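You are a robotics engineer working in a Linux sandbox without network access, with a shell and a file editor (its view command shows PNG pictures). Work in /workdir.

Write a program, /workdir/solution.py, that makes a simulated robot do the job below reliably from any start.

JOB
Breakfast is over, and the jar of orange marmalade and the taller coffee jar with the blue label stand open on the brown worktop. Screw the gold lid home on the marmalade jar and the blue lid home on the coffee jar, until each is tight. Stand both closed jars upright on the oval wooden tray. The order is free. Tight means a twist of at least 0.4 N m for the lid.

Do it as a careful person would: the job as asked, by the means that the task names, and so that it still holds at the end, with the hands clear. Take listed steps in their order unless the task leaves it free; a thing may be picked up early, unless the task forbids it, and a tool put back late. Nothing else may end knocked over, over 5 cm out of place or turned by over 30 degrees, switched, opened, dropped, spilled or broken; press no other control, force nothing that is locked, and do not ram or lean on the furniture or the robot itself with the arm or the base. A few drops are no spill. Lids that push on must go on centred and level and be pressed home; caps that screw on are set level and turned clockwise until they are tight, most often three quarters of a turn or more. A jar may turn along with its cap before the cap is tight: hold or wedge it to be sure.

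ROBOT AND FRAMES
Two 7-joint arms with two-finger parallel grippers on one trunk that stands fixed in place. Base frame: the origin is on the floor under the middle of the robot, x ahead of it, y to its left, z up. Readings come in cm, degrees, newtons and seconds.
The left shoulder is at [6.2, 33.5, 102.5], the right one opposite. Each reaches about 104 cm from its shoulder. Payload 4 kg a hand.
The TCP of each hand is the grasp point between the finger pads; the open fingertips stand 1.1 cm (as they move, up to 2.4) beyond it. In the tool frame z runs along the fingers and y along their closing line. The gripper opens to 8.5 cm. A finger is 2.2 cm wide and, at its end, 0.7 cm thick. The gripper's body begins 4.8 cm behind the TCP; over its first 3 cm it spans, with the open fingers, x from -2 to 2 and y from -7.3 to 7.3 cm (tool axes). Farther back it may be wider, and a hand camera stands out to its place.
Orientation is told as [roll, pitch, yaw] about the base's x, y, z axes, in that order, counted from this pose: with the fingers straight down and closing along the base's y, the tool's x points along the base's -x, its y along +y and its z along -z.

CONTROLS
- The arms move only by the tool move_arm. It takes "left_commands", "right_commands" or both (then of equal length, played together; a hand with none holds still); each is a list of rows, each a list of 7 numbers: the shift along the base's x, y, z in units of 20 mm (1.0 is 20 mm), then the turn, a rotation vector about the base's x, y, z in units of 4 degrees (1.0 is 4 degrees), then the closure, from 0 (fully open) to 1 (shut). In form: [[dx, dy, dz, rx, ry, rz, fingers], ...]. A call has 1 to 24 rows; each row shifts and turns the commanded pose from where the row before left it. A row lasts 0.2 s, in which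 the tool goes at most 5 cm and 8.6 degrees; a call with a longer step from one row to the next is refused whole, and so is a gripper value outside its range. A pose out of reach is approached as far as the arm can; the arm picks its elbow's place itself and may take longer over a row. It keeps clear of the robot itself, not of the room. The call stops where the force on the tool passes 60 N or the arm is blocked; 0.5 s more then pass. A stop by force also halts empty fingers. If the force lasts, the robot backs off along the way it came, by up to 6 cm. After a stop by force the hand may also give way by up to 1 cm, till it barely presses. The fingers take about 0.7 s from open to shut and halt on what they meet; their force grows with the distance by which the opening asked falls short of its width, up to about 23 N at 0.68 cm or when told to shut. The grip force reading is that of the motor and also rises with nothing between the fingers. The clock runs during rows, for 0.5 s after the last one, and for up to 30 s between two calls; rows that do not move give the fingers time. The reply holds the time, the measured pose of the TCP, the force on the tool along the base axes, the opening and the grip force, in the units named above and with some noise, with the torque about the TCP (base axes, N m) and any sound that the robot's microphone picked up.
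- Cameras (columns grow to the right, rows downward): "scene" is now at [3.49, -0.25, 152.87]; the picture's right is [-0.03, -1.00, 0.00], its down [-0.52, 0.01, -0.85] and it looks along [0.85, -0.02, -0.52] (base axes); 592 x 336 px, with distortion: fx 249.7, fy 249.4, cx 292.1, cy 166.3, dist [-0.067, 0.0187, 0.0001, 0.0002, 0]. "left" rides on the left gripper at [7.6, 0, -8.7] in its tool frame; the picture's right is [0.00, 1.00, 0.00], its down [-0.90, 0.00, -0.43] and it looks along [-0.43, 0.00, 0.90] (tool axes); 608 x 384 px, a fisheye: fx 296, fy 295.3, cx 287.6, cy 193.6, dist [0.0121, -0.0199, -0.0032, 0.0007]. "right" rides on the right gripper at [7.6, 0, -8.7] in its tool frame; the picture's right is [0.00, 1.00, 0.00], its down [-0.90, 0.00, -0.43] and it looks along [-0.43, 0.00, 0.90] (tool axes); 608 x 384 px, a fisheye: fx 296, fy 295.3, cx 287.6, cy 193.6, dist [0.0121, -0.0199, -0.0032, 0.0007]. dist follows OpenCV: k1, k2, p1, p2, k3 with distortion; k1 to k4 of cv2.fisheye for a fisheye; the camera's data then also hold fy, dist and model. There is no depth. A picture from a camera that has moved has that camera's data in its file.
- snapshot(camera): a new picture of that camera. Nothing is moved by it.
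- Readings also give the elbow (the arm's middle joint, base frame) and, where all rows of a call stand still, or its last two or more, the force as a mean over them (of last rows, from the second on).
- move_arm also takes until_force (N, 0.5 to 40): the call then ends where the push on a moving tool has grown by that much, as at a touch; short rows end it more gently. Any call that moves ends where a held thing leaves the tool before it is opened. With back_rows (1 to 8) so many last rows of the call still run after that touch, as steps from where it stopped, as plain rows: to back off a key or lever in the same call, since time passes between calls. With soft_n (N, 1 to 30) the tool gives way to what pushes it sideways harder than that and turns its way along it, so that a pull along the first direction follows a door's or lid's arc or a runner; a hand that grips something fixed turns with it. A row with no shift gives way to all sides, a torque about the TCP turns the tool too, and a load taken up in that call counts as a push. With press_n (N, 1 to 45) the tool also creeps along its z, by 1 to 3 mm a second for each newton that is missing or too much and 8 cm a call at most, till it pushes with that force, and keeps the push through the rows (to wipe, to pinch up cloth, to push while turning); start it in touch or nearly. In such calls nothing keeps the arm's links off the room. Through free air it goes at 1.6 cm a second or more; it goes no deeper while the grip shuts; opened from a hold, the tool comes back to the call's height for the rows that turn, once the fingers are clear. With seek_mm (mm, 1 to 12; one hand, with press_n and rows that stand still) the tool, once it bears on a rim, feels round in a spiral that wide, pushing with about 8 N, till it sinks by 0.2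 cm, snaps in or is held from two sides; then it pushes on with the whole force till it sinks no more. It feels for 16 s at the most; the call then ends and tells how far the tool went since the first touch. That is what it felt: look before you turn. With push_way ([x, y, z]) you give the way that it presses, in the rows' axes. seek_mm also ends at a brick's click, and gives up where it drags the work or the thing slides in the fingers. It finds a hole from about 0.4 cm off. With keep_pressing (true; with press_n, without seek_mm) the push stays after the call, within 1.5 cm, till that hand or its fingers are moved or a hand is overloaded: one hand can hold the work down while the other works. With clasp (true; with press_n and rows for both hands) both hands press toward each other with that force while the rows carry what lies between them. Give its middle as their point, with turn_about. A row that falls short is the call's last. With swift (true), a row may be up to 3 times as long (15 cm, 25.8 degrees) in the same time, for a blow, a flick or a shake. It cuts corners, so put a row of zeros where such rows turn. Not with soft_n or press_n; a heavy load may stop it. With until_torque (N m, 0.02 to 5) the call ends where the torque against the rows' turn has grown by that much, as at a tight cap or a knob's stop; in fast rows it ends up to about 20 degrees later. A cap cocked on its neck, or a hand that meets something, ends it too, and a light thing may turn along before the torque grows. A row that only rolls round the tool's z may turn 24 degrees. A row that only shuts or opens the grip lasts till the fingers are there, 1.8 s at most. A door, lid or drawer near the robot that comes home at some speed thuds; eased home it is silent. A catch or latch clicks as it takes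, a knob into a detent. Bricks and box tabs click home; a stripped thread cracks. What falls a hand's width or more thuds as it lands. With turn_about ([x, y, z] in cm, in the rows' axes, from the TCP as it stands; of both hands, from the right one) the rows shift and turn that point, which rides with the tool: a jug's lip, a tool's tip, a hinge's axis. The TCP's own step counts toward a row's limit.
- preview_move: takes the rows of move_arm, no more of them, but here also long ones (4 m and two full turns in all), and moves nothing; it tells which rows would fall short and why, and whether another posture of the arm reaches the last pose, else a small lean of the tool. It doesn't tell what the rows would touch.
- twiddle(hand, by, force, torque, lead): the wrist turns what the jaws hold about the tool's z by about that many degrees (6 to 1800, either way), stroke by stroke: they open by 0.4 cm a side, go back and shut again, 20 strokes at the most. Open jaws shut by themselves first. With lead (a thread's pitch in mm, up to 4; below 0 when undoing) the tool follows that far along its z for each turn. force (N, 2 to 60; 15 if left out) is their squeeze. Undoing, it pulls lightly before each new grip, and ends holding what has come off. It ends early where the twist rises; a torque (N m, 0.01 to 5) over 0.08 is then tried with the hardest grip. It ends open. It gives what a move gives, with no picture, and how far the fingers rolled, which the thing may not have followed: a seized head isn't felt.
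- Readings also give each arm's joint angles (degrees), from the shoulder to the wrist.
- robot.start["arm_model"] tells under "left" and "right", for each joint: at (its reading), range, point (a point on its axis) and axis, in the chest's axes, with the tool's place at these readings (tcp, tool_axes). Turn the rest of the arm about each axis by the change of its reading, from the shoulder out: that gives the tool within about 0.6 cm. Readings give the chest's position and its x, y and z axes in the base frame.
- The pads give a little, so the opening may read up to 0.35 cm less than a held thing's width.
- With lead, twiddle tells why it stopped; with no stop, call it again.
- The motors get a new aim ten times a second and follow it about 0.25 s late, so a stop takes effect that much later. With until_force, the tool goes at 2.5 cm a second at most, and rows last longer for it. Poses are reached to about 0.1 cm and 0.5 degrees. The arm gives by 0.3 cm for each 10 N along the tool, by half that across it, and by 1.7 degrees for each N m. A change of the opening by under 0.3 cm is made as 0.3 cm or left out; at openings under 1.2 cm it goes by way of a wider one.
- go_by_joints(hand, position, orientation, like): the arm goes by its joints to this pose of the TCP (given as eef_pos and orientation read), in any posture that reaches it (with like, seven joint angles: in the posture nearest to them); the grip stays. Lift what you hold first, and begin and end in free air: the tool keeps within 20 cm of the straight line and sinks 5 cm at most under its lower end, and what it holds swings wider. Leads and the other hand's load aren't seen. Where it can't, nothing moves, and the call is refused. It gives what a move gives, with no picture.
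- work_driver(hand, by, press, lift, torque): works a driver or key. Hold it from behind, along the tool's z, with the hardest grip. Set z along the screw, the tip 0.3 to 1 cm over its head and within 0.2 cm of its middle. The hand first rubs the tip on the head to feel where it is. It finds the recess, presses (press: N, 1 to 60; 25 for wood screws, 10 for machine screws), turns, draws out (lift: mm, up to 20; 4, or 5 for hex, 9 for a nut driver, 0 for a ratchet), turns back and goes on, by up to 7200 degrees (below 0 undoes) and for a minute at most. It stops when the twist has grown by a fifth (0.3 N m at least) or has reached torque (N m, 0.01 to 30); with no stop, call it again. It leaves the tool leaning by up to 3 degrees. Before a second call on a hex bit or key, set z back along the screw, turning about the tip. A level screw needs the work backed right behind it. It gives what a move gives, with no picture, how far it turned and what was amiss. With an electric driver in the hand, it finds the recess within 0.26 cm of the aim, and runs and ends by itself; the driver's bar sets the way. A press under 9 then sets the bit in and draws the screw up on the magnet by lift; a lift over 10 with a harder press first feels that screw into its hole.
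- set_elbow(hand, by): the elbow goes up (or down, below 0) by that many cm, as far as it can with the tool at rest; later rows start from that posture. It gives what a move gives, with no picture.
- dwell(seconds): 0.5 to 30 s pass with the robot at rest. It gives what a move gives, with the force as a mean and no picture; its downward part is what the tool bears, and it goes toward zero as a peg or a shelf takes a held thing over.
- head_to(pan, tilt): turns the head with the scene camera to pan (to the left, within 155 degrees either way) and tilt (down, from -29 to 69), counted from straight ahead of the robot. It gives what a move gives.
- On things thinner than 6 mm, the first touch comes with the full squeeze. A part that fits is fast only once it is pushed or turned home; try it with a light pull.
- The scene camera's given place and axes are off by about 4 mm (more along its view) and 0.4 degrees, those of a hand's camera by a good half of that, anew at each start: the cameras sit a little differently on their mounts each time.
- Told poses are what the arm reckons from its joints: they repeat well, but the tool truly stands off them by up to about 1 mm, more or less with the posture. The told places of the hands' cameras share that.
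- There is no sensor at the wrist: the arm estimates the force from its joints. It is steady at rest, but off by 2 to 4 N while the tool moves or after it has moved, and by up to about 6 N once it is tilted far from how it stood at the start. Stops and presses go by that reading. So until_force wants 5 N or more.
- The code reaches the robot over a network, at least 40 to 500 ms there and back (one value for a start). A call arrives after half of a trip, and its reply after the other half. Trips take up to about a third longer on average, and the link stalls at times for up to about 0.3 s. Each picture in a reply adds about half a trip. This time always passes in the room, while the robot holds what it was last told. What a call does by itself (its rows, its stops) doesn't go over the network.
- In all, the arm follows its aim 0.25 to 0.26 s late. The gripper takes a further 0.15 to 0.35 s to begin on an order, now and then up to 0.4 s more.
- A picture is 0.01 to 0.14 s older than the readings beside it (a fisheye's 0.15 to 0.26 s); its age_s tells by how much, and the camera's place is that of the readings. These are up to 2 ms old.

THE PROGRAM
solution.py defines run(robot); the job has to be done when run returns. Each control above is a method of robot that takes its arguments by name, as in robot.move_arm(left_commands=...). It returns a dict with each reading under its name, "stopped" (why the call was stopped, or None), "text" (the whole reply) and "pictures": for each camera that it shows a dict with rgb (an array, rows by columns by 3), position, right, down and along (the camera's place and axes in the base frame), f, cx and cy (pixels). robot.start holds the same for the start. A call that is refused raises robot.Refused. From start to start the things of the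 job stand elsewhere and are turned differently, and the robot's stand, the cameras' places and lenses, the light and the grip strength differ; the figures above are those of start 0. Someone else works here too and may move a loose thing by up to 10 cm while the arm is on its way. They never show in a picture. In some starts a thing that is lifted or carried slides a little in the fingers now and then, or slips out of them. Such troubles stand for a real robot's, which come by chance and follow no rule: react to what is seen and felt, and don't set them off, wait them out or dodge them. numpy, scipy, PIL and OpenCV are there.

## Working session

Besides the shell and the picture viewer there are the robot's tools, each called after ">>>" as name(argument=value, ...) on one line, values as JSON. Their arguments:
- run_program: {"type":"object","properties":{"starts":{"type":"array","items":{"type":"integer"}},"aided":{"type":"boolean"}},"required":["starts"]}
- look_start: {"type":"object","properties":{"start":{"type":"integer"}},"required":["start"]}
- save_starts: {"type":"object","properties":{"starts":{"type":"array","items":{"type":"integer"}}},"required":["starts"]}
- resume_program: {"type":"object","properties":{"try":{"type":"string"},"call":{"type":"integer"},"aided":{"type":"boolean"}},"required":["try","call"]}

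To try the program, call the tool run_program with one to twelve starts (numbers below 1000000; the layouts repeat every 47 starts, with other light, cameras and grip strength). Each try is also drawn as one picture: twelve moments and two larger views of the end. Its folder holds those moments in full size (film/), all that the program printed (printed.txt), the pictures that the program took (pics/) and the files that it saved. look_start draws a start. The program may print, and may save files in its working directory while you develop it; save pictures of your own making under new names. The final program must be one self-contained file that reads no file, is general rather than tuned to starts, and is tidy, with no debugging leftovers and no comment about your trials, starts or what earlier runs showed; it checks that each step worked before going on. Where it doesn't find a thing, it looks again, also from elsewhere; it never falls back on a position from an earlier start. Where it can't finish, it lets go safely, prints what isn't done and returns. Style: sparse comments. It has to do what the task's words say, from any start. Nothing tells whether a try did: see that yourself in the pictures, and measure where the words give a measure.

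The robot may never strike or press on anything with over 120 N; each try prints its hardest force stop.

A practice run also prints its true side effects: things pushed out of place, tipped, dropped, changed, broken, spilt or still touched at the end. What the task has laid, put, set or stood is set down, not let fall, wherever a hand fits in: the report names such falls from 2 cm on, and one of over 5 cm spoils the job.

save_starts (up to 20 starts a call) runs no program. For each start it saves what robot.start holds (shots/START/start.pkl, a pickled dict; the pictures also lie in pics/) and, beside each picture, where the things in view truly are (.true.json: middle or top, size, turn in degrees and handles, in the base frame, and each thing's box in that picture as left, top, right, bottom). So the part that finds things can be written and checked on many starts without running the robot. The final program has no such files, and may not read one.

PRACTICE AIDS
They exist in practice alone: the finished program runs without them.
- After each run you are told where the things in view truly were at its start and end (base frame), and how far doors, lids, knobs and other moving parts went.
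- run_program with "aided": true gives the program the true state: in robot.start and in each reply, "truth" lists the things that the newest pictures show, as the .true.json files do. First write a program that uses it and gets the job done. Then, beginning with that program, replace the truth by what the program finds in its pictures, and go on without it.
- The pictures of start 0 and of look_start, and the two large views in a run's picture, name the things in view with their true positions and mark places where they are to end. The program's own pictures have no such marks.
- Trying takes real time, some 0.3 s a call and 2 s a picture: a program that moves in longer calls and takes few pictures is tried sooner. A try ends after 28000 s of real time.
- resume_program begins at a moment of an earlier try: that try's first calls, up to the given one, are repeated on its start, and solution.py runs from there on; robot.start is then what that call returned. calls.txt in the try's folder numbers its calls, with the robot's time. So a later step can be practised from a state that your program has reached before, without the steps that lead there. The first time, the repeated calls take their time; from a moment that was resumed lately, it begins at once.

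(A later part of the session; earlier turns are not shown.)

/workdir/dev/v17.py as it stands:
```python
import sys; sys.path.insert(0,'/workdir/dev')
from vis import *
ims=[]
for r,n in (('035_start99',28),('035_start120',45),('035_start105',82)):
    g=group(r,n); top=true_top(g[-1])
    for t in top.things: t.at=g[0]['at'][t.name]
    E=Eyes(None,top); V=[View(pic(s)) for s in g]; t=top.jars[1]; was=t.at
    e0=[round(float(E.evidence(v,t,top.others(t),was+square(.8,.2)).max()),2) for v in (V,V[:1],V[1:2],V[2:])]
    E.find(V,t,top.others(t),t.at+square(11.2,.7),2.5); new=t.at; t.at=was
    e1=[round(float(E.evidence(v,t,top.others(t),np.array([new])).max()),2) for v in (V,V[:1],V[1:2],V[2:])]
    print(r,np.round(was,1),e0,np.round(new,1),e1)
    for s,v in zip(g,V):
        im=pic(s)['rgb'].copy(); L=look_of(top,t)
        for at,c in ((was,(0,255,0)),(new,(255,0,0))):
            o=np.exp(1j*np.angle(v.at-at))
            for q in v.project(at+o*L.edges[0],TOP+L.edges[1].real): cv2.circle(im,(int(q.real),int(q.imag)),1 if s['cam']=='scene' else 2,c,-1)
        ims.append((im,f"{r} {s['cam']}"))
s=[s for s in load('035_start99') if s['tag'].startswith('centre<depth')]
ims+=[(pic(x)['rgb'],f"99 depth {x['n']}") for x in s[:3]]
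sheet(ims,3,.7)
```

```bash
cd /workdir && cat src/p4_act.py
```

```text
# ---------------------------------------------------------------- acting

TUCK = 22.0                # turn of the upper arm that keeps the elbow in
LEG = 4                    # poses of a route between two checks of the load
MOST_TROUBLES = 10
LEFT_REST = np.array([65.0, 23.0, 110.0, -20.0, 76.0])
RIGHT_REST = np.array([57.0, -22.0, 124.0, 16.0, 36.0])
RIGHT_LEVEL = np.array([63.0, -22.0, 110.0, 12.0, 77.0])


class Body:
    """The robot and its latest readings."""

    def __init__(self, robot):
        self.robot, self.state, self.model = robot, robot.start, robot.start['arm_model']

    def call(self, control, **arguments):
        try:
            reply = getattr(self.robot, control)(**arguments)
        except self.robot.Refused as refusal:
            raise Trouble(f'{control} was refused: {refusal}') from None
        if 'left_eef_pos' in reply:
            self.state = reply
        return reply


class Arm:
    def __init__(self, body, name):
        self.body, self.name = body, name
        self.mirror = 1 if name == 'right' else -1
        self.closure = 0.0
        self.goal = None           # the pose last asked for
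        self.elbow_limit = SHOULDER[name].imag - 1.0 if name == 'right' else None

    def read(self, key):
        return np.array(self.body.state[f'{self.name}_{key}'])

    @property
    def axes(self):
        return Rotation.from_euler('xyz', self.read('orientation'), degrees=True).as_matrix() * [-1, 1, -1]

    @property
    def pose(self):
        position, (_, y, z) = self.read('eef_pos'), self.axes.T
        expected = bearing(self.name, place_of(position)) + self.mirror * self.read('joint angles')[6]
        heading = expected + np.degrees(np.angle(1j * place_of(y) / unit(expected)))
        lean = np.degrees(np.arctan2((place_of(z) / unit(heading)).real, -z[2]))
        return np.array([*position, heading, lean])

    def rows(self, poses, step, turn=7.0, start=None):
        last, axes, rows = self.pose, self.axes, []
        if start is None and self.goal is not None and np.linalg.norm((self.goal - last)[:3]) > 0.2:
            start = self.goal
        if start is not None:
            last, axes = start, tool_axes(start)
        for pose in poses:
            change = pose - last
            count = max(np.linalg.norm(change[:3]) / step, np.linalg.norm(change[3:]) / turn, 1)
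            for point in np.linspace(last, pose, int(np.ceil(count)) + 1)[1:]:
                spin = Rotation.from_matrix(tool_axes(point) @ axes.T).as_rotvec(degrees=True)
                rows.append([*(point - last)[:3] / 2, *spin / 4, self.closure])
                last, axes = point, tool_axes(point)
        return rows

    def elbow_path(self, rows):
        """The elbow's y after each row, the joints moving as little as they can."""
        model, angles, path = self.body.model[self.name], self.read('joint angles'), []
        for motion in np.repeat(np.array(rows)[:, :6] * np.repeat([2, np.radians(4)], 3) / 3, 3, 0):
            turn, shift, points, axes = np.eye(3), np.zeros(3), [], []
            for point, axis, change in zip(model['point'], model['axis'], angles - model['at']):
                points.append(turn @ point + shift)
                axes.append(turn @ axis)
                spin = Rotation.from_rotvec(axes[-1] * change, degrees=True).as_matrix()
                turn, shift = spin @ turn, spin @ (shift - points[-1]) + points[-1]
            jacobian = np.hstack([np.cross(axes, turn @ model['tcp'] + shift - points), axes]).T
            angles = angles + np.degrees(np.linalg.lstsq(jacobian, motion, rcond=None)[0])
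            path.append(points[3][1])
        return np.array(path[2::3])

    def safe_rows(self, rows):
        """How many of the rows can run before the right elbow nears the door frame."""
        if self.elbow_limit is None:
            return len(rows)
        path = self.elbow_path(rows)
        return int(np.cumprod(path > min(self.elbow_limit, self.read('elbow')[1] - 0.3)).sum())

    def play(self, rows, goal=None, **options):
        """Run rows; returns why they were stopped, if they were."""
        self.goal = None
        while rows:
            count = self.safe_rows(rows[:24])
            if not count:
                self.body.call('set_elbow', hand=self.name, by=10)
                count = self.safe_rows(rows[:24])
            if not count:
                raise Trouble(f'the {self.name} elbow has no room')
            commands = {f'{self.name}_commands': np.array(rows[:count], float).tolist()}
            stopped = self.body.call('move_arm', **commands, **options)['stopped']
            if stopped:
                return stopped
            rows = rows[count:]
        self.goal = goal
        return None

    def still(self, count=1):
        return [[0, 0, 0, 0, 0, 0, self.closure]] * count

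    def arrive(self, rows, goal, within=1.0, **options):
        stopped = self.play(rows + self.still(), goal, **options)
        if stopped or np.linalg.norm((self.pose - goal)[:3]) > within:
            raise Trouble(f'the {self.name} hand did not arrive ({stopped or "it fell short"})')

    def move(self, *poses, step=4.0, turn=7.0, **options):
        self.arrive(self.rows(poses, step, turn), poses[-1], **options)

    def lower(self, z, force=7.0, step=0.3):
        """Go straight down to z or until the hand bears on something."""
        pose = self.pose
        pose[2] = z
        return self.play(self.rows([pose], step), pose, until_force=force)

    def grip(self, closure):
        self.closure = closure
        self.play(self.still(), self.goal)
        return self.read('grip_width')

    def holds(self, thing):
        return self.closure > 0 and abs(self.read('grip_width') - thing.width) < 0.45

    def turn(self, by, **options):
        return self.play(self.rows([self.pose + [0, 0, 0, by, 0]], 1.0, 10.0), **options)

    def fold(self, pose):
        """Go by the joints to a pose, with the elbow up and a little inward."""
        base = self.mirror * bearing(self.name, place_of(pose)) + TUCK
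        like = [base, 20, TUCK, 130, 0, -45, 0] if pose[4] > 60 else [base, 5, TUCK, 80, 0, 60, 0]
        self.goal = None
        orientation = Rotation.from_matrix(tool_axes(pose) * [-1, 1, -1]).as_euler('xyz', degrees=True)
        reply = self.body.call('go_by_joints', hand=self.name, position=pose[:3].tolist(),
                               orientation=orientation.tolist(), like=[float(q) for q in like])
        if reply['stopped']:
            raise Trouble(f'the {self.name} arm did not arrive ({reply["stopped"]})')

    def withdraw(self, distance):
        """Draw the fingers back and rise."""
        back = backed(self.pose, distance)
        self.move(within_reach(self.name, back), step=2.5, within=3.0)
        self.move(overhead(self.name, back), within=3.0)


class Job:
    def __init__(self, robot):
        self.body = Body(robot)
        self.left, self.right = Arm(self.body, 'left'), Arm(self.body, 'right')
        self.top = Worktop()
        self.eyes = Eyes(self.body, self.top)

    def rest(self, arm):
        """Let go safely and take the arm out of the way."""
        pose = LEFT_REST if arm is self.left else RIGHT_REST
        if arm.closure and arm.read('grip_width') > 2 and arm.pose[2] > TOP + 7.5:
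            arm.lower(TOP + 2)
        if arm.closure or arm.read('grip_width') < 8.3:
            arm.grip(0.0)
        if arm.pose[2] < SAFE - 1:
            arm.withdraw(11.0 if arm.pose[4] > 60 else 5.0)
        if arm is self.right and arm.pose[4] > 60:
            arm.move(RIGHT_LEVEL)
            arm.fold(pose)
        elif abs(arm.pose - pose).max() > 2:
            arm.move(pose)
            if abs(arm.read('joint angles')[2] - TUCK) > 15:
                arm.fold(pose)

    def survey(self, thorough):
        """Find everything, from more places if the views from the rest poses aren't enough."""
        views = self.eyes.take(*CAMERAS)
        if not thorough and self.eyes.survey(views):
            return
        for left, right in (((-5, -15, 0, -9, -2), (10, 2, -9, -4, 6)), ((6, -2, 0, -27, 0), (6, 12, -4, -30, 0))):
            for arm, rest, change in ((self.left, LEFT_REST, left), (self.right, RIGHT_REST, right)):
                arm.move(rest + change)
                views += self.eyes.take(arm.name)
                arm.move(rest)
            if self.eyes.survey(views):
                return
        raise Trouble('not everything was found')

    def approach(self, arm, thing, grip, exact=False):
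        """Bring the open hand round a thing, looking again on the way."""
        views = []
        for pose in way_in(arm.name, thing, grip):
            arm.move(pose)
            views.append(self.eyes.watch()[arm.name])
        seen = self.eyes.aim(views, thing)
        if abs(seen - place_of(grip)) > 1.3:
            thing.at = seen
            raise Trouble(f'the {thing.name} is not where it was')
        if not exact:
            thing.at, grip = seen, pose_at(seen, *grip[2:])
        arm.move(backed(grip, thing.stand_off), step=2.0)
        arm.move(grip, step=1.0, until_force=12)

    def seize(self, arm, thing):
        width = arm.grip(1.0)
        if not arm.holds(thing):
            raise Trouble(f'the fingers closed to {width:.1f} cm, not on the {thing.name}')

    def carry(self, arm, thing, poses):
        """Take a thing along a route and set it down; the open hand stays round it."""
        self.approach(arm, thing, poses[0])
        self.seize(arm, thing)
        way = [pose_at(thing.at, *poses[1][2:]), *poses[2:-1]]
        stops = [i for i, pose in enumerate(way) if self.top.free(thing, place_of(pose))]
        unloaded = arm.read('contact_force')[2]
        try:
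            arm.move(way[0], step=0.6, within=1.5)
            for i in range(1, len(way), LEG):
                arm.move(*way[i:i + LEG], step=1.6, turn=4.0, within=1.5)
                weight = unloaded - arm.read('contact_force')[2]
                lifted = abs(place_of(arm.pose) - SHOULDER[arm.name]) < LIFT_REACH
                if not arm.holds(thing) or (isinstance(thing, Jar) and lifted and weight < 1.0):
                    raise Trouble(f'the {thing.name} has slipped')
            thing.at = place_of(arm.pose)
            self.eyes.watch(held=thing)
        finally:
            self.set_down(arm, thing, way, stops)

    def set_down(self, arm, thing, way, stops):
        """Stand a thing at the last of the stops on its way so far that is still free."""
        if arm.holds(thing):
            here = np.argmin([abs(place_of(pose - arm.pose)) for pose in way])
            stop = max((i for i in stops if i <= here and self.top.free(thing, place_of(way[i]))), default=0)
            if stop < here:
                back = [pose_at(place_of(pose), arm.pose[2] + 0.5, *pose[3:]) for pose in way[stop:here + 1]]
                arm.move(*back[::-1], step=1.6)
            arm.lower(TOP + self.top.tray.floor_at(place_of(arm.pose)) + thing.grip_z(way[0][4]) - 0.5)
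        thing.at = place_of(arm.pose)
        thing.floor = self.top.tray.floor_at(thing.at)
        arm.grip(0.0)
        arm.play(arm.still(5))

    def pinpoint(self, thing):
        """Look straight down twice; turning the hand in between cancels the camera's own offset."""
        out, seen = bearing('right', thing.at), []
        headings = sorted((out - 60, out + 60), key=lambda h: abs(h - self.right.pose[3]))
        for heading in headings:
            self.right.move(overhead('right', pose_at(thing.at - CAMERA_OUT * unit(heading), SAFE, heading, 0)))
            seen.append(self.eyes.centre(thing))
        offset = (seen[0] - seen[1]) / (unit(headings[0]) - unit(headings[1]))
        if abs(offset) > 1.1:
            raise Trouble(f'two looks at the {thing.name} disagree')
        thing.at = seen[0] - offset * unit(headings[0])

    def depth(self, lid):
        """How much deeper than meant the lid seems to sit between the right fingers."""
        pose = self.right.pose
        with supposing(lid, at=place_of(pose), floor=pose[2] - TOP - lid.grip):
            behind = ((lid.at - self.eyes.centre(lid)) / unit(pose[3])).real
        return (CAMERA_UP + lid.grip - lid.height) * behind / (CAMERA_OUT + behind)

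    def hold(self, jar, poses):
        """Bring a jar to the spot where it is closed, and steady it there with the left hand."""
        if len(poses) > 1:
            self.carry(self.left, jar, poses)
        else:
            self.approach(self.left, jar, poses[0])
        level = hold_pose(self.left.pose)
        self.left.move(level, step=1.0, turn=3.0)
        self.seize(self.left, jar)
        self.pinpoint(jar)
        if abs(jar.at - place_of(level)) > 1.0:
            raise Trouble(f'the {jar.name} is not well between the fingers')

    def close(self, jar, poses):
        right, lid = self.right, jar.lid
        grip = lid_grip(self.top, jar, poses[-1])[1]
        self.hold(jar, poses)
        self.pinpoint(lid)
        if abs(lid.at - place_of(grip)) > 1.3:
            raise Trouble(f'the {lid.name} is not where it was')
        grip = pose_at(lid.at, *grip[2:])
        self.approach(right, lid, grip, exact=True)
        self.seize(right, lid)
        high, look = way_in('right', lid, grip)
        on_rim = pose_at(jar.at, TOP + jar.height + lid.grip, bearing('right', jar.at) + 150, 0)
        above = on_rim + [0, 0, 0.9, 0, 0]
        try:
            depth = self.depth(lid)
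            right.move(backed(grip, lid.stand_off), look, high, overhead('right', above), above, step=2.5)
            slide = self.depth(lid) - depth
            if abs(slide) > 0.9:
                raise Trouble(f'the {lid.name} has slid in the fingers')
            self.screw_on(lid, on_rim - [0, 0, slide, 0, 0])
        except Trouble:
            if right.holds(lid):
                right.move(overhead('right', right.pose), high, look, backed(grip, lid.stand_off), step=2.5)
                right.lower(grip[2] - 0.5)
            raise
        jar.closed = True
        jar.tight = any(self.tighten(jar) for _ in range(3))

    def screw_on(self, lid, on_rim):
        """Seat the lid and turn it in; where the thread doesn't draw it down, undo it and begin again."""
        right = self.right
        for _ in range(2):
            self.seat(lid, on_rim)
            right.turn(-220, press_n=6, until_torque=0.5)
            if not right.holds(lid) or right.pose[2] < on_rim[2] - lid.travel + 0.35:
                return
            right.turn(on_rim[3] + 15 - right.pose[3])
            right.move(pose_at(place_of(right.pose), on_rim[2] + 0.9, *on_rim[3:]), step=0.4, until_force=12)
        raise Trouble(f'the thread did not take the {lid.name}')

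    def seat(self, lid, on_rim):
        """Touch down at the likeliest spots in turn until the lid sinks over the neck."""
        right, steps = self.right, np.arange(-0.48, 0.5, 0.03)
        spots = place_of(on_rim) + grid(steps, steps).ravel()
        chance = np.exp(-abs(spots - place_of(on_rim)) / 0.08)
        for _ in range(30):
            spot = spots[((abs(spots[:, None] - spots) < 0.09) @ chance).argmax()]
            right.move(pose_at(spot, on_rim[2] + 0.3, *on_rim[3:]), step=0.4)
            right.lower(on_rim[2] - 0.55, force=5.0, step=0.12)
            if right.pose[2] < on_rim[2] - 0.35:
                right.lower(on_rim[2] - lid.travel, force=6.0)
                return
            chance[abs(spots - place_of(right.pose)) < 0.09] *= 0.1
            right.move(pose_at(spot, on_rim[2] + 0.3, *on_rim[3:]))
        raise Trouble(f'the {lid.name} did not find the neck')

    def twist(self):
        """The twist between lid and jar, as both arms feel it."""
        return (self.right.read('torque')[2] - self.left.read('torque')[2]) / 2

    def tighten(self, jar):
        """Turn the lid to its stop, then on in small steps; tells whether the twist showed it tight."""
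        right = self.right
        self.body.call('twiddle', hand='right', by=540, force=20, torque=0.7, lead=3)
        right.goal = None
        right.grip(0.0)
        if right.read('joint angles')[6] < -100:
            right.turn(80)
        right.grip(1.0)
        if not right.holds(jar.lid):
            jar.closed = False
            raise Trouble(f'the {jar.lid.name} is not on its jar')
        slack, twist = self.twist(), 0.0
        for _ in range(12):
            right.play([[0, 0, 0, 0, 0, -0.4, 1]] + right.still(2))
            twist = max(twist, self.twist() - slack)
            if twist > 0.7:
                break
        right.grip(0.0)
        return twist > 0.55

    def next_step(self):
        hand, thing, poses, closing = plan_step(self.top)
        arm = getattr(self, hand)
        if closing:
            return self.close(thing, poses)
        if arm is self.right and isinstance(thing, Jar):
            arm.fold(RIGHT_LEVEL)
        return self.carry(arm, thing, poses)

    def work(self):
        troubles, thorough = 0, True
        for _ in range(30):
            try:
                if self.top.front is None:
                    self.left.fold(LEFT_REST)
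                    self.right.fold(RIGHT_REST)
                    self.body.call('head_to', pan=-3, tilt=40)
                self.rest(self.right)
                self.rest(self.left)
                if troubles >= MOST_TROUBLES:
                    return
                self.survey(thorough)
                self.right.elbow_limit = self.top.side - 2.7
                if all(self.top.served(jar) for jar in self.top.jars):
                    return
                self.next_step()
                thorough = False
            except Trouble as trouble:
                print(f'Setback: {trouble}.')
                troubles, thorough = troubles + 1, True

    def report(self):
        for jar in self.top.jars:
            lid = 'is tight' if jar.tight else 'is NOT tight' if jar.closed else 'is NOT on'
            place = 'stands on the tray' if self.top.served(jar) else 'is NOT on the tray'
            print(f'The {jar.lid.name} {lid}; the {jar.name} {place}.')


def run(robot):
    job = Job(robot)
    job.work()
    job.report()
```

```bash
cd /workdir && cat src/p3_plan.py; cat dev/log.py dev/log2.py
```

```text
# ---------------------------------------------------------------- planning

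def hand_outline():
    """Points on the open hand and the wrist, in the tool frame."""
    sections = [(1.1, 5.1, 1.3), (1.3, 5.8, -1.5), (1.5, 6.5, -3), (2, 7.4, -5), (2, 7.4, -7.8),
                (2, 4.5, -4.8), (2, 1.5, -4.8)]
    points = [(a * x, b * y, z) for x, y, z in sections for a in (-1, 1) for b in (-1, 1)]
    for z in (-8.3, -11, -14, -18, -22, -26, -31):
        points += [(p.real, p.imag, z) for p in 5.3 * unit(np.arange(0, 360, 30))]
    points += [(9.8, y, z) for y in (-2.5, 0, 2.5) for z in (-8.3, -12)]
    points += [(8.5, y, -16) for y in (-4.5, 0, 4.5)]
    return np.array(points, np.float32)


OUTLINE = hand_outline()


def clearance(poses, things):
    """Least gap between the hand and the things; a gap overhead counts double."""
    x, y, z = OUTLINE.T
    lean = np.radians(poses[..., 4:])
    ahead = x * np.cos(lean) + z * np.sin(lean)
    height = poses[..., 2:3] - TOP + x * np.sin(lean) - z * np.cos(lean)
    place = place_of(poses)[..., None] + (ahead + 1j * y) * unit(poses[..., 3:4])
    return np.min([np.maximum(t.gap(place), 2 * (height - t.top)).min(-1) for t in things], 0)


def stretch(hand, poses):
    """Distance from the shoulder to the wrist."""
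    wrist = backed(poses, HAND)
    return np.hypot(abs(place_of(wrist) - SHOULDER[hand]), wrist[..., 2] - SHOULDER_Z)


def reachable(hand, poses):
    distance = stretch(hand, poses)
    return (distance > 26) & (distance < np.where(poses[..., 4] > 60, ARM - 2, ARM))


def within_reach(hand, pose, arm=ARM):
    """The pose, drawn in towards the shoulder as far as the arm needs."""
    wrist = backed(pose, HAND)
    out = place_of(wrist) - SHOULDER[hand]
    most = np.sqrt(arm ** 2 - (wrist[..., 2] - SHOULDER_Z) ** 2)
    place = place_of(pose) - out * np.maximum(1 - most / abs(out), 0)
    return pose_at(place, pose[..., 2], pose[..., 3], pose[..., 4])


def overhead(hand, pose):
    high = pose_at(place_of(pose), np.maximum(pose[..., 2], SAFE), pose[..., 3], pose[..., 4])
    return within_reach(hand, high, ARM - 0.5)


def way_in(hand, thing, grip):
    """The poses on the way to a grip: overhead, then where the camera looks at the thing."""
    look = within_reach(hand, backed(grip, thing.look_back))
    return overhead(hand, look), look


def grip_pose(hand, thing, place, swing, lean, floor=0.0):
    return pose_at(place, TOP + floor + thing.grip_z(lean), bearing(hand, place) + swing, lean)


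def hold_pose(pose):
    """The level grip in which the left hand steadies a jar, its camera out of the way."""
    return pose_at(place_of(pose), TOP + HOLD_Z, pose[..., 3], HOLD_LEAN)


def hold_space(pose):
    """The room that the left arm takes in that grip."""
    parts = [(4.5, 7.6, 8.5), (11, 6, 17), (17, 7.5, 17), (24, 8.5, 17), (31, 9, 20), (38, 9, 60)]
    return [Round('left arm', radius, height, place_of(pose) - back * unit(pose[3]))
            for back, radius, height in parts]


def grip_costs(hand, thing, grips, things):
    """How awkward each grip is to come to; infinite where the hand doesn't fit or reach."""
    high, look = way_in(hand, thing, grips)
    path = np.concatenate([np.linspace(grips, look, 4), np.linspace(look, high, 4)[1:]])
    gap = clearance(path, things).min(0)
    swing = grips[..., 3] - bearing(hand, place_of(grips))
    cost = 3 * np.maximum(3.5 - gap, 0) + abs(swing) / np.where(grips[..., 4] > 0, 8, 60)
    cost += np.maximum(stretch(hand, grips) - ARM + 3, 0)
    fits = (gap > 0.9) & reachable(hand, grips) & (stretch(hand, look) > 26)
    return np.where(fits, cost, np.inf)


def swings(hand, lean):
    """Headings to try, from the bearing; leaning to the left would put the right elbow into the door frame."""
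    if lean == 0:
        return np.arange(-150, 151, 15)
    return np.arange(-32, 33 if hand == 'left' or lean < 15 else 9, 8)


def best_grips(hand, thing, lean, things, count=1):
    grips = grip_pose(hand, thing, thing.at, swings(hand, lean), lean, thing.floor)
    costs = grip_costs(hand, thing, grips, things)
    return [(costs[i], grips[i]) for i in np.argsort(costs)[:count] if costs[i] < np.inf]


@contextlib.contextmanager
def supposing(thing, **state):
    was = dict(vars(thing))
    vars(thing).update(state)
    try:
        yield
    finally:
        vars(thing).update(was)


def spread(places, costs, count, apart):
    """Indices of the cheapest places that lie some way apart."""
    chosen = []
    for i in np.argsort(costs):
        if costs[i] == np.inf or len(chosen) == count:
            break
        if all(abs(places[i] - places[k]) >= apart for k in chosen):
            chosen.append(i)
    return chosen


def route(top, hand, thing, start, end):
    """Cost and poses of the best low way on which to carry a thing from one grip to another."""
    a, b, others = place_of(start), place_of(end), top.others(thing)
    steps = np.arange(-14, 15, 3.5)
    bends = grid(steps, steps).ravel()
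    near_a, near_b = a + bends, b + bends
    first = np.concatenate([near_a, np.repeat(near_a, len(bends))[::7], near_b])
    second = np.concatenate([near_a, np.tile(near_b, len(bends))[::7], near_b])
    corners = np.stack(np.broadcast_arrays(a, first, second, b), 1)
    lengths = np.cumsum(abs(np.diff(corners, prepend=a)), 1)
    share = np.linspace(0, 1, int(abs(b - a) / 1.5) + 10)
    places = np.array([np.interp(share * s[-1], s, c) for s, c in zip(lengths, corners)])

    reach, margin = abs(places - SHOULDER[hand]), top.margin(places)
    lift, gap = np.full(places.shape, CARRY_LIFT), np.full(len(places), np.inf)
    for other in others:
        beside = other.gap(places) - thing.radius
        if other is top.tray or (top.cramped and isinstance(other, Lid)):
            lift = np.maximum(lift, other.top + CARRY_LIFT - np.maximum(beside - 1, 0))
            beside[reach < LIFT_REACH + 0.5] = np.inf
        gap = np.minimum(gap, beside.min(1) + 0.3 * isinstance(other, Lid))
    most = np.interp(reach, [LIFT_REACH, LIFT_REACH + 1.5], [2 * CARRY_LIFT, SLIDE_LIFT])
    swing = np.interp(share, [0, 1], [p[3] - bearing(hand, place_of(p)) for p in (start, end)])
    poses = grip_pose(hand, thing, places, swing, start[4], np.minimum(np.maximum.accumulate(lift, 1), most))
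    fits = (gap > 0.9) & (margin.min(1) > min(top.margin(a), top.margin(b), 5) - 0.3)
    fits &= reachable(hand, poses).all(1) & (reach.max(1) < max(reach[0, 0], LIFT_REACH) + 0.1)
    cost = 0.15 * lengths[:, -1] + 2 * (lift - CARRY_LIFT).mean(1) + np.maximum(8 - margin, 0).mean(1)
    order = np.argsort(cost + 3 * np.maximum(3.5 - gap, 0))
    order = order[fits[order]]
    order = np.append(order[:30], order[30::6])
    if not len(order):
        return np.inf, None
    gap = np.minimum(gap[order], clearance(poses[order], others).min(1))
    cost = np.where(gap > 0.9, cost[order] + 3 * np.maximum(3.5 - gap, 0), np.inf)
    return cost.min(), [start, *poses[order[cost.argmin()]], end]


def plan_carry(top, hand, thing, ends):
    """The best route to one of the ends, each a cost and a grip; None if there is none."""
    best = np.inf, None
    for end_cost, end in ends:
        for cost, start in best_grips(hand, thing, end[4], top.others(thing), 3):
            if cost + end_cost < best[0]:
                way_cost, poses = route(top, hand, thing, start, end)
                if cost + end_cost + way_cost < best[0]:
                    best = cost + end_cost + way_cost, poses
    return best[1]


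def free_grips(top, hand, thing, places, costs, lean, floor=0.0):
    """Grips with which the thing could be set down at the places, and their costs."""
    others = top.others(thing)
    gap = np.min([t.gap(places) for t in others if not (floor and t is top.tray)], 0) - thing.radius
    free = (gap > 0.8) & (abs(places - SHOULDER[hand]) < LIFT_REACH)
    free &= top.margin(places) > thing.radius + 1.4
    costs = (costs + 1.5 * np.maximum(2.5 - gap, 0))[free]
    grips = grip_pose(hand, thing, places[free, None], swings(hand, lean), lean, floor)
    if not free.any():
        return np.zeros(0), grips.reshape(-1, 5)
    return (costs[:, None] + grip_costs(hand, thing, grips, others)).ravel(), grips.reshape(-1, 5)


def lid_grip(top, jar, hold):
    """Cost and grip to pick the lid from above while the left hand holds its jar."""
    held = Round(jar.name, jar.radius, jar.height, place_of(hold))
    things = [t for t in top.others(jar.lid) if t is not jar] + [held] + hold_space(hold)
    return (best_grips('right', jar.lid, 0.0, things) or [(np.inf, None)])[0]


def work_spots(top, jar):
    """Where the left hand can hold the jar for the right one to put the lid on."""
    out = jar.radius + 1.5 + np.array([0, 1, 2, 3.5, 5, 7, 9, 12])
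    places = np.append(grid(top.front + out, top.side + np.append(out, np.arange(20, 34, 2.5))), jar.at)
    over = pose_at(places, TOP + jar.height + jar.lid.grip + 0.9, 0, 0)
    turning = pose_at(places[:, None], TOP + jar.height + 1, np.arange(0, 360, 20), 0)
    fits = reachable('right', over) & (clearance(turning, top.others(jar)).min(1) > 1)
    places, over = places[fits], over[fits]
    costs = np.maximum(9 - top.margin(places), 0) + np.maximum(stretch('right', over) - ARM + 2, 0)
    costs, grips = free_grips(top, 'left', jar, places, costs - 20 * (places == jar.at), jar.leans[0])
    costs[clearance(hold_pose(grips), top.others(jar)) < 0.9] = np.inf
    for i in np.flatnonzero(costs < np.inf):
        if jar.lid.gap(place_of(grips[i])) < jar.radius + 2.5:
            costs[i] = np.inf
    spots = []
    for i in np.argsort(costs)[:150]:
        if costs[i] == np.inf or len(spots) == 5:
            break
        if all(abs(place_of(grips[i] - grip)) > 1.9 for _, grip in spots):
            cost = costs[i] + lid_grip(top, jar, grips[i])[0]
            if cost < np.inf:
                spots.append((cost, grips[i]))
    return sorted(spots, key=lambda spot: spot[0])


def plan_closing(top, jar):
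    """How many needs are met (grips on lid and jar, a spot, ways to and from it), and the route if all are."""
    lid_grips = best_grips('right', jar.lid, 0.0, [t for t in top.others(jar.lid) if t is not jar])
    jar_grips = best_grips('left', jar, jar.leans[0], top.others(jar))
    spots = lid_grips and work_spots(top, jar)
    if not (spots and jar_grips):
        movable = jar_grips or best_grips('right', jar, jar.leans[0], top.others(jar))
        return sum(map(bool, (lid_grips, movable, jar_grips, spots))), None
    there = abs(place_of(spots[0][1]) - jar.at) < 0.01
    poses = [spots[0][1]] if there else plan_carry(top, 'left', jar, spots)
    if poses:
        with supposing(jar, at=place_of(poses[-1]), closed=True):
            if plan_serving(top, jar):
                return 5, poses
    return 4, None


def shifts(top, jar):
    """Moves that might make room to close the jar: hand, thing and the grip that sets it down."""
    places = grid(top.front + np.arange(5.5, 36, 2), top.side + np.arange(5.5, 38, 2)).ravel()
    own = [jar, jar.lid] if work_spots(top, jar) else [jar.lid, jar]
    rest = [t for t in top.things if t not in (top.tray, *own, *filter(top.served, top.jars))]
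    for thing, hand in itertools.product(own + rest, ('left', 'right')):
        leans = [lean for lean in thing.leans if best_grips(hand, thing, lean, top.others(thing))]
        if not leans or (isinstance(thing, Lid) and hand == 'left'):
            continue
        if isinstance(thing, Lid):
            reach = abs(places - SHOULDER['right'])
            costs = np.maximum(reach - 68, 0) + 0.7 * np.maximum(top.side + 26 - places.imag, 0)
            costs[reach > 70.5] = np.inf
        else:
            costs = 0.7 * np.maximum(abs(places - SHOULDER['left']) - 88, 0)
            costs += sum(np.maximum(10 - j.lid.gap(places), 0) for j in top.open_jars)
        costs += 0.1 * abs(places - thing.at) + np.maximum(7.5 - top.margin(places), 0)
        costs[abs(places - thing.at) < 1.5] = np.inf
        near = np.argsort(costs)[:120]
        costs, grips = free_grips(top, hand, thing, places[near], costs[near], leans[0])
        for i in spread(place_of(grips), costs, 6, 3.5):
            yield hand, thing, grips[i]


def plan_room(top, jar, moves):
    """Hand, thing and route of the first of so many moves that together meet another of the jar's needs."""
    before = plan_closing(top, jar)[0]
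    for hand, thing, grip in shifts(top, jar):
        with supposing(thing, at=place_of(grip)):
            gain = plan_closing(top, jar)[0] - before
            helps = gain > 0 or (gain == 0 and moves > 1 and plan_room(top, jar, moves - 1))
        poses = helps and plan_carry(top, hand, thing, [(0, grip)])
        if poses:
            return hand, thing, poses
    return None


def tray_spots(top, jar):
    """Costs and grips with which the jar could be stood on the tray; the first jar goes to its far end."""
    tray = top.tray
    far = unit(tray.way) * np.sign((unit(tray.way) / unit(30)).real)
    first = not any(top.served(other) for other in top.jars)
    steps = np.arange(-12, 12.1, 1.5)
    places = (tray.at + grid(steps, steps)).ravel()
    places = places[tray.gap(places) < -jar.radius - 3]
    costs = 0.6 * abs(places - tray.at - (6.5 if first else -6) * far)
    costs += np.maximum(tray.gap(places) + jar.radius + 5, 0)
    costs, grips = free_grips(top, 'left', jar, places, costs, jar.leans[0], tray.inside)
    return [(costs[i], grips[i]) for i in spread(place_of(grips), costs, 15, 2.5)]


def plan_serving(top, jar):
    """The route to a spot on the tray that leaves room for the other jar."""
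    def leaves_room(spot):
        with supposing(jar, at=place_of(spot[1])):
            return all(top.served(other) or len(tray_spots(top, other)) >= 2 - top.cramped for other in top.jars)

    return plan_carry(top, 'left', jar, itertools.islice(filter(leaves_room, tray_spots(top, jar)), 5))


def plan_step(top):
    """What to do next: the hand, the thing, its route and whether a lid then goes on."""
    for top.cramped, moves in ((False, 1), (True, 1), (True, 2)):
        for jar in top.jars:
            poses = jar.closed and not top.served(jar) and plan_serving(top, jar)
            if poses:
                return 'left', jar, poses, False
        met = {}
        for jar in top.open_jars:
            met[jar], poses = plan_closing(top, jar)
            if poses:
                return 'left', jar, poses, True
        for jar in sorted(met, key=met.get, reverse=True):
            move = plan_room(top, jar, moves)
            if move:
                return *move, False
    raise Trouble('there is no room to go on')

# ---- dev logging
import pickle, sys, inspect
LOG={'known':{},'shots':[],'n':0}
_f=open('log.txt','w')
_print=print
def dprint(*a): _print(*a,file=_f,flush=True)
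def print(*a): _print(LOG['n'],*a); dprint(*a)
def _name(t):
    n=t['name']
    if n=='lid' and 'size' in t: return 'blue lid' if t['size'][2]>2 else 'gold lid'
    return {'orange marmalade jar':'marmalade jar','coffee jar':'coffee jar','oval wooden tray':'tray','salt shaker':'salt'}.get(n)
_call=Body.call
def _logged(s,control,**k):
    o=_call(s,control,**k); LOG['n']+=1; st=s.state
    stack=[f.function for f in inspect.stack()[1:9] if f.function not in('play','_logged','work','run','take','<listcomp>','next_step','<module>','_run_code','_run_module_as_main','main')]
    tag='<'.join(stack[:3])
    for t in o.get('truth') or []:
        n=_name(t)
        if n and 'size' in t:
            old=LOG['known'].get(n); LOG['known'][n]=t
            if old and (np.linalg.norm(np.subtract(old['centre'],t['centre']))>.25 or abs(old['tilt']-t['tilt'])>1 or ('tighten' in tag and old['yaw']!=t['yaw'])): dprint(f'        * {n} {old["centre"]} -> {t["centre"]} tilt {t["tilt"]} yaw {t["yaw"]}')
    if control=='snapshot':
        c=k['camera']; pic=o['pictures'][c]; top=LOG['job'].top
        LOG['shots'].append({'n':LOG['n'],'cam':c,'tag':tag,'pic':{a:b for a,b in pic.items() if a!='rgb'},'truth':{_name(t):t for t in o.get('truth') or [] if _name(t) and 'size' in t},'known':dict(LOG['known']),
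            'state':{a:b for a,b in st.items() if a not in('pictures','text','truth','arm_model')},'closed':[j.closed for j in top.jars],'at':{t.name:t.at for t in top.things}})
        pickle.dump(LOG['shots'],open('shots.pkl','wb'))
        dprint(f"{LOG['n']:3d} {st['time']:6.1f} snap {c} {tag}")
    else:
        h='left' if 'left_commands' in k or k.get('hand')=='left' else 'right'
        a=getattr(LOG['job'],h); f=lambda v,d=1:' '.join(f'{x:.{d}f}' for x in v)
        ex=[l for l in o['text'].split('\n') if l.strip() and not any(l.startswith(x) for x in('time','left_','right_','chest','head pan','truth')) and 'joints allow' not in l]
        dprint(f"{LOG['n']:3d} {st['time']:6.1f} {h[0].upper()} {control[:7]} {tag} | {f(a.pose[:3],2)} {f(a.pose[3:])} F {f(st[h+'_contact_force'])} Tz {st['right_torque'][2]} {st['left_torque'][2]} w {st[h+'_grip_width']} {st[h+'_grip_force']} q {f(st[h+'_joint angles'],0)} E {f(st[h+'_elbow'],0)}", *[e[:90] for e in ex])
    return o
Body.call=_logged
_init=Job.__init__
def _init2(s,robot): LOG['job']=s; _init(s,robot)
Job.__init__=_init2

# ---- dev logging of the eyes
def _err(t,p):
    k=LOG['known'].get('salt' if t.name.startswith('salt') else t.name)
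    return f'{p:.2f}'+(f' err {p-complex(*k["centre"][:2]):.2f}' if k else '')
_sv,_aim,_cen,_pin,_ps=Eyes.survey,Eyes.aim,Eyes.centre,Job.pinpoint,plan_step
def _ev(s,views,t):
    return s.evidence(views,t,s.top.others(t),t.at+square(.8,.2)).max() if t is not s.top.tray else t.way
def _sv2(s,views):
    r=_sv(s,views); dprint('  SURVEY',r,len(views),s.top.front,s.top.side)
    for t in (*s.top.things,s.top.salt):
        if t.at is not None: dprint('    SEEN',t.name,_err(t,t.at),f'ev {_ev(s,views,t):.2f}')
    return r
def _aim2(s,views,t):
    dprint('    AIMEV',t.name,f'{_ev(s,views,t):.2f} {_ev(s,views[-1:],t):.2f}'); p=_aim(s,views,t); dprint('    AIM',t.name,_err(t,p),f'shift {abs(p-t.at):.2f}'); return p
def _pin2(s,t):
    was=t.at; _pin(s,t); dprint('    PIN',t.name,_err(t,t.at),f'shift {abs(was-t.at):.2f}')
def plan_step(top):
    r=_ps(top); dprint('  PLAN',r[0],r[1].name,np.round(r[2][0],1),np.round(r[2][-1],1),r[3]); return r
Eyes.survey,Eyes.aim,Job.pinpoint=_sv2,_aim2,_pin2
_dp=Job.depth
def _dp2(s,lid):
    d=_dp(s,lid); k=LOG['known'].get(lid.name); dprint('    DEPTH',lid.name,f'{d:.2f}',f'true {k["centre"][2]-lid.height/2-s.right.pose[2]+lid.grip:.2f}' if k else ''); return d
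Job.depth=_dp2
```

```bash
cd /workdir && for p in "035_start99 28" "035_start120 45" "035_start105 82" "035_start99 90"; do set -- $p; echo "== $1"; grep -n -B8 -A2 "^Setback" runs/$1/log.txt | cut -c1-210 | head -40; done 2>&1 | head -120; ls runs/035_start99
```

```text
== 035_start99
41- 27   51.8 R move_ar arrive<move<carry | 71.41 -14.94 89.97 45.7 0.1 F 0.1 0.8 0.7 Tz -0.16 -0.12 w 6.45 42.8 q 18 60 11 35 -10 86 34 E 41 -22 123
42- 28   51.8 snap scene watch<carry
43- 29   51.8 snap left watch<carry
44- 30   51.8 snap right watch<carry
45-        * blue lid [71.4, -14.9, 88.7] -> [71.4, -14.9, 86.1] tilt 0 yaw -56.0
46- 31   56.3 R move_ar lower<set_down<carry | 71.48 -14.89 87.40 45.7 0.0 F -0.2 -0.2 6.1 Tz -0.15 -0.11 w 6.45 42.1 q 19 61 14 38 -12 82 35 E 41 -21 123
47- 32   58.0 R move_ar grip<set_down<carry | 71.47 -14.89 87.38 45.7 -0.1 F 1.1 -0.3 -0.5 Tz -0.12 -0.1 w 8.53 0.1 q 19 61 14 38 -12 82 35 E 41 -21 123
48- 33   59.7 R move_ar set_down<carry | 71.47 -14.89 87.39 45.7 -0.1 F 1.1 -0.2 -0.6 Tz -0.13 -0.11 w 8.53 0.0 q 19 61 14 38 -12 82 35 E 41 -21 123
49:Setback: the coffee jar has moved.
50- 34   61.3 R move_ar arrive<move<withdraw | 71.44 -14.90 91.94 45.7 -0.1 F 0.3 0.1 -0.7 Tz -0.17 -0.1 w 8.53 0.0 q 19 60 14 31 -12 89 34 E 41 -22 123
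51- 35   63.0 R move_ar arrive<move<withdraw | 66.43 -16.40 107.13 45.7 0.1 F 2.1 0.2 -0.2 Tz -0.12 -0.24 w 8.53 0.1 q 18 50 13 24 -10 106 33 E 37 -24 129
--
124- 87  143.7 R move_ar arrive<move<approach | 71.38 -14.97 88.98 46.2 0.3 F 1.2 -1.1 0.7 Tz -0.18 -0.06 w 8.53 0.0 q 20 60 19 37 -17 84 37 E 40 -21 123
125- 88  145.4 R move_ar arrive<move<approach | 71.36 -14.97 87.00 46.2 0.4 F 0.8 -0.7 -0.3 Tz -0.12 -0.04 w 8.53 0.0 q 21 61 18 40 -17 81 37 E 41 -21 123
126- 89  147.4 R move_ar grip<seize<close | 71.37 -14.98 87.04 46.2 0.4 F 0.5 -0.5 2.4 Tz -0.14 -0.03 w 6.45 42.4 q 21 61 18 40 -16 81 37 E 41 -21 123
127- 90  147.4 snap right centre<depth<_dp2
128-        * blue lid [71.4, -14.9, 86.1] -> [71.4, -14.9, 88.0] tilt 1 yaw -56.0
129- 91  152.8 R move_ar arrive<move<close | 71.35 -14.96 88.92 46.2 0.4 F 2.7 0.2 -0.1 Tz -0.13 -0.4 w 6.45 42.5 q 20 60 19 37 -16 84 37 E 41 -21 123
130-        * blue lid [71.4, -14.9, 88.0] -> [71.4, -14.9, 86.1] tilt 1 yaw -56.0
131- 92  155.6 R move_ar lower<close | 71.33 -15.01 87.10 46.2 0.4 F 1.4 0.8 0.3 Tz -0.14 -0.37 w 6.45 42.4 q 21 61 18 40 -16 81 37 E 41 -21 123 stopped in row 9 (right hand): the force on the tool changed by a
132:Setback: the blue lid is not to be seen from above.
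133- 93  157.0 R move_ar grip<rest | 71.33 -15.01 87.10 46.2 0.4 F 1.7 0.7 -0.2 Tz -0.15 -0.41 w 8.53 0.1 q 21 61 18 40 -16 81 37 E 41 -21 123
134- 94  158.5 R move_ar arrive<move<withdraw | 71.30 -15.12 92.11 46.2 0.6 F 1.4 1.0 -0.2 Tz -0.16 -0.39 w 8.53 0.1 q 20 59 18 34 -16 88 36 E 40 -21 124
== 035_start120
64- 40   85.7 R move_ar arrive<move<approach | 67.43 -19.61 107.61 13.1 -0.2 F -0.1 0.5 0.6 Tz -0.07 0.03 w 8.47 0.1 q 15 52 18 19 -15 110 4 E 38 -25 128
65- 41   85.7 snap scene watch<approach<carry
66- 42   85.7 snap left watch<approach<carry
67- 43   85.7 snap right watch<approach<carry
68- 44   90.2 R move_ar arrive<move<approach | 72.13 -18.42 93.36 13.0 -0.1 F -0.9 -0.4 1.4 Tz -0.08 0.11 w 8.47 0.1 q 16 60 17 30 -14 92 5 E 41 -23 123
69- 45   90.2 snap scene watch<approach<carry
70- 46   90.2 snap left watch<approach<carry
71- 47   90.2 snap right watch<approach<carry
72:Setback: the coffee jar has moved.
73- 48   94.0 R move_ar arrive<move<withdraw | 72.12 -18.45 98.40 13.0 -0.1 F -1.3 -0.4 1.4 Tz 0.01 0.07 w 8.47 0.1 q 14 62 17 16 -15 103 3 E 42 -24 122
74- 49   95.8 R move_ar arrive<move<withdraw | 67.27 -19.54 107.43 13.0 0.0 F -1.9 -0.3 0.8 Tz 0.02 -0.05 w 8.47 0.0 q 15 51 16 22 -14 108 4 E 38 -25 129
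== 035_start105
112- 77  130.3 R move_ar arrive<move<approach | 63.57 -8.06 107.51 24.1 -0.2 F 0.9 -1.0 0.0 Tz 0.07 0.11 w 8.5 0.0 q 28 52 25 21 -20 109 5 E 36 -18 128
113- 78  130.3 snap scene watch<approach<close
114- 79  130.3 snap left watch<approach<close
115- 80  130.3 snap right watch<approach<close
116- 81  133.4 R move_ar arrive<move<approach | 68.06 -5.91 93.06 24.1 0.0 F 0.0 -0.2 1.1 Tz -0.06 0.11 w 8.5 0.1 q 29 60 23 31 -20 92 7 E 38 -16 123
117- 82  133.4 snap scene watch<approach<close
118- 83  133.4 snap left watch<approach<close
119- 84  133.4 snap right watch<approach<close
120:Setback: the coffee jar has moved.
121- 85  135.8 R move_ar arrive<move<withdraw | 68.08 -6.02 98.03 24.1 0.0 F 1.1 0.3 0.5 Tz -0.06 0.11 w 8.5 0.1 q 27 61 23 18 -20 102 4 E 39 -17 123
122- 86  137.4 R move_ar arrive<move<withdraw | 63.45 -7.90 107.55 24.1 0.0 F 1.4 -0.4 -0.4 Tz 0.01 0.11 w 8.5 0.1 q 28 51 22 21 -18 109 5 E 35 -18 129
== 035_start99
41- 27   51.8 R move_ar arrive<move<carry | 71.41 -14.94 89.97 45.7 0.1 F 0.1 0.8 0.7 Tz -0.16 -0.12 w 6.45 42.8 q 18 60 11 35 -10 86 34 E 41 -22 123
42- 28   51.8 snap scene watch<carry
43- 29   51.8 snap left watch<carry
44- 30   51.8 snap right watch<carry
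45-        * blue lid [71.4, -14.9, 88.7] -> [71.4, -14.9, 86.1] tilt 0 yaw -56.0
46- 31   56.3 R move_ar lower<set_down<carry | 71.48 -14.89 87.40 45.7 0.0 F -0.2 -0.2 6.1 Tz -0.15 -0.11 w 6.45 42.1 q 19 61 14 38 -12 82 35 E 41 -21 123
47- 32   58.0 R move_ar grip<set_down<carry | 71.47 -14.89 87.38 45.7 -0.1 F 1.1 -0.3 -0.5 Tz -0.12 -0.1 w 8.53 0.1 q 19 61 14 38 -12 82 35 E 41 -21 123
48- 33   59.7 R move_ar set_down<carry | 71.47 -14.89 87.39 45.7 -0.1 F 1.1 -0.2 -0.6 Tz -0.13 -0.11 w 8.53 0.0 q 19 61 14 38 -12 82 35 E 41 -21 123
49:Setback: the coffee jar has moved.
50- 34   61.3 R move_ar arrive<move<withdraw | 71.44 -14.90 91.94 45.7 -0.1 F 0.3 0.1 -0.7 Tz -0.17 -0.1 w 8.53 0.0 q 19 60 14 31 -12 89 34 E 41 -22 123
51- 35   63.0 R move_ar arrive<move<withdraw | 66.43 -16.40 107.13 45.7 0.1 F 2.1 0.2 -0.2 Tz -0.12 -0.24 w 8.53 0.1 q 18 50 13 24 -10 106 33 E 37 -24 129
--
124- 87  143.7 R move_ar arrive<move<approach | 71.38 -14.97 88.98 46.2 0.3 F 1.2 -1.1 0.7 Tz -0.18 -0.06 w 8.53 0.0 q 20 60 19 37 -17 84 37 E 40 -21 123
125- 88  145.4 R move_ar arrive<move<approach | 71.36 -14.97 87.00 46.2 0.4 F 0.8 -0.7 -0.3 Tz -0.12 -0.04 w 8.53 0.0 q 21 61 18 40 -17 81 37 E 41 -21 123
126- 89  147.4 R move_ar grip<seize<close | 71.37 -14.98 87.04 46.2 0.4 F 0.5 -0.5 2.4 Tz -0.14 -0.03 w 6.45 42.4 q 21 61 18 40 -16 81 37 E 41 -21 123
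127- 90  147.4 snap right centre<depth<_dp2
128-        * blue lid [71.4, -14.9, 86.1] -> [71.4, -14.9, 88.0] tilt 1 yaw -56.0
129- 91  152.8 R move_ar arrive<move<close | 71.35 -14.96 88.92 46.2 0.4 F 2.7 0.2 -0.1 Tz -0.13 -0.4 w 6.45 42.5 q 20 60 19 37 -16 84 37 E 41 -21 123
130-        * blue lid [71.4, -14.9, 88.0] -> [71.4, -14.9, 86.1] tilt 1 yaw -56.0
131- 92  155.6 R move_ar lower<close | 71.33 -15.01 87.10 46.2 0.4 F 1.4 0.8 0.3 Tz -0.14 -0.37 w 6.45 42.4 q 21 61 18 40 -16 81 37 E 41 -21 123 stopped in row 9 (right hand): the force on the tool changed by a
132:Setback: the blue lid is not to be seen from above.
133- 93  157.0 R move_ar grip<rest | 71.33 -15.01 87.10 46.2 0.4 F 1.7 0.7 -0.2 Tz -0.15 -0.41 w 8.53 0.1 q 21 61 18 40 -16 81 37 E 41 -21 123
134- 94  158.5 R move_ar arrive<move<withdraw | 71.30 -15.12 92.11 46.2 0.6 F 1.4 1.0 -0.2 Tz -0.16 -0.39 w 8.53 0.1 q 20 59 18 34 -16 88 36 E 40 -21 124
calls.txt
film
film.png
log.txt
pics
printed.txt
shots.pkl
solution.py
```

```bash
cd /workdir && sed -i 's/g=group(r,n);/g=[s for s in load(r) if n<=s["n"]<=n+2];/' dev/v17.py && python dev/v17.py
```

```text
035_start99 (86.2-26.3j) [-0.06, -0.18, -0.05, 0.0] (97.3-23.1j) [0.03, 0.1, -0.15, -0.3]
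035_start120 (98.9-22j) [-0.16, -0.28, 0.0, -0.3] (104.1-28.7j) [0.0, 0.1, -0.19, -0.3]
035_start105 (94.5-14.2j) [-0.21, -0.27, -0.04, -0.3] (88.6-7.8j) [0.0, -0.03, -0.12, -0.3]
```

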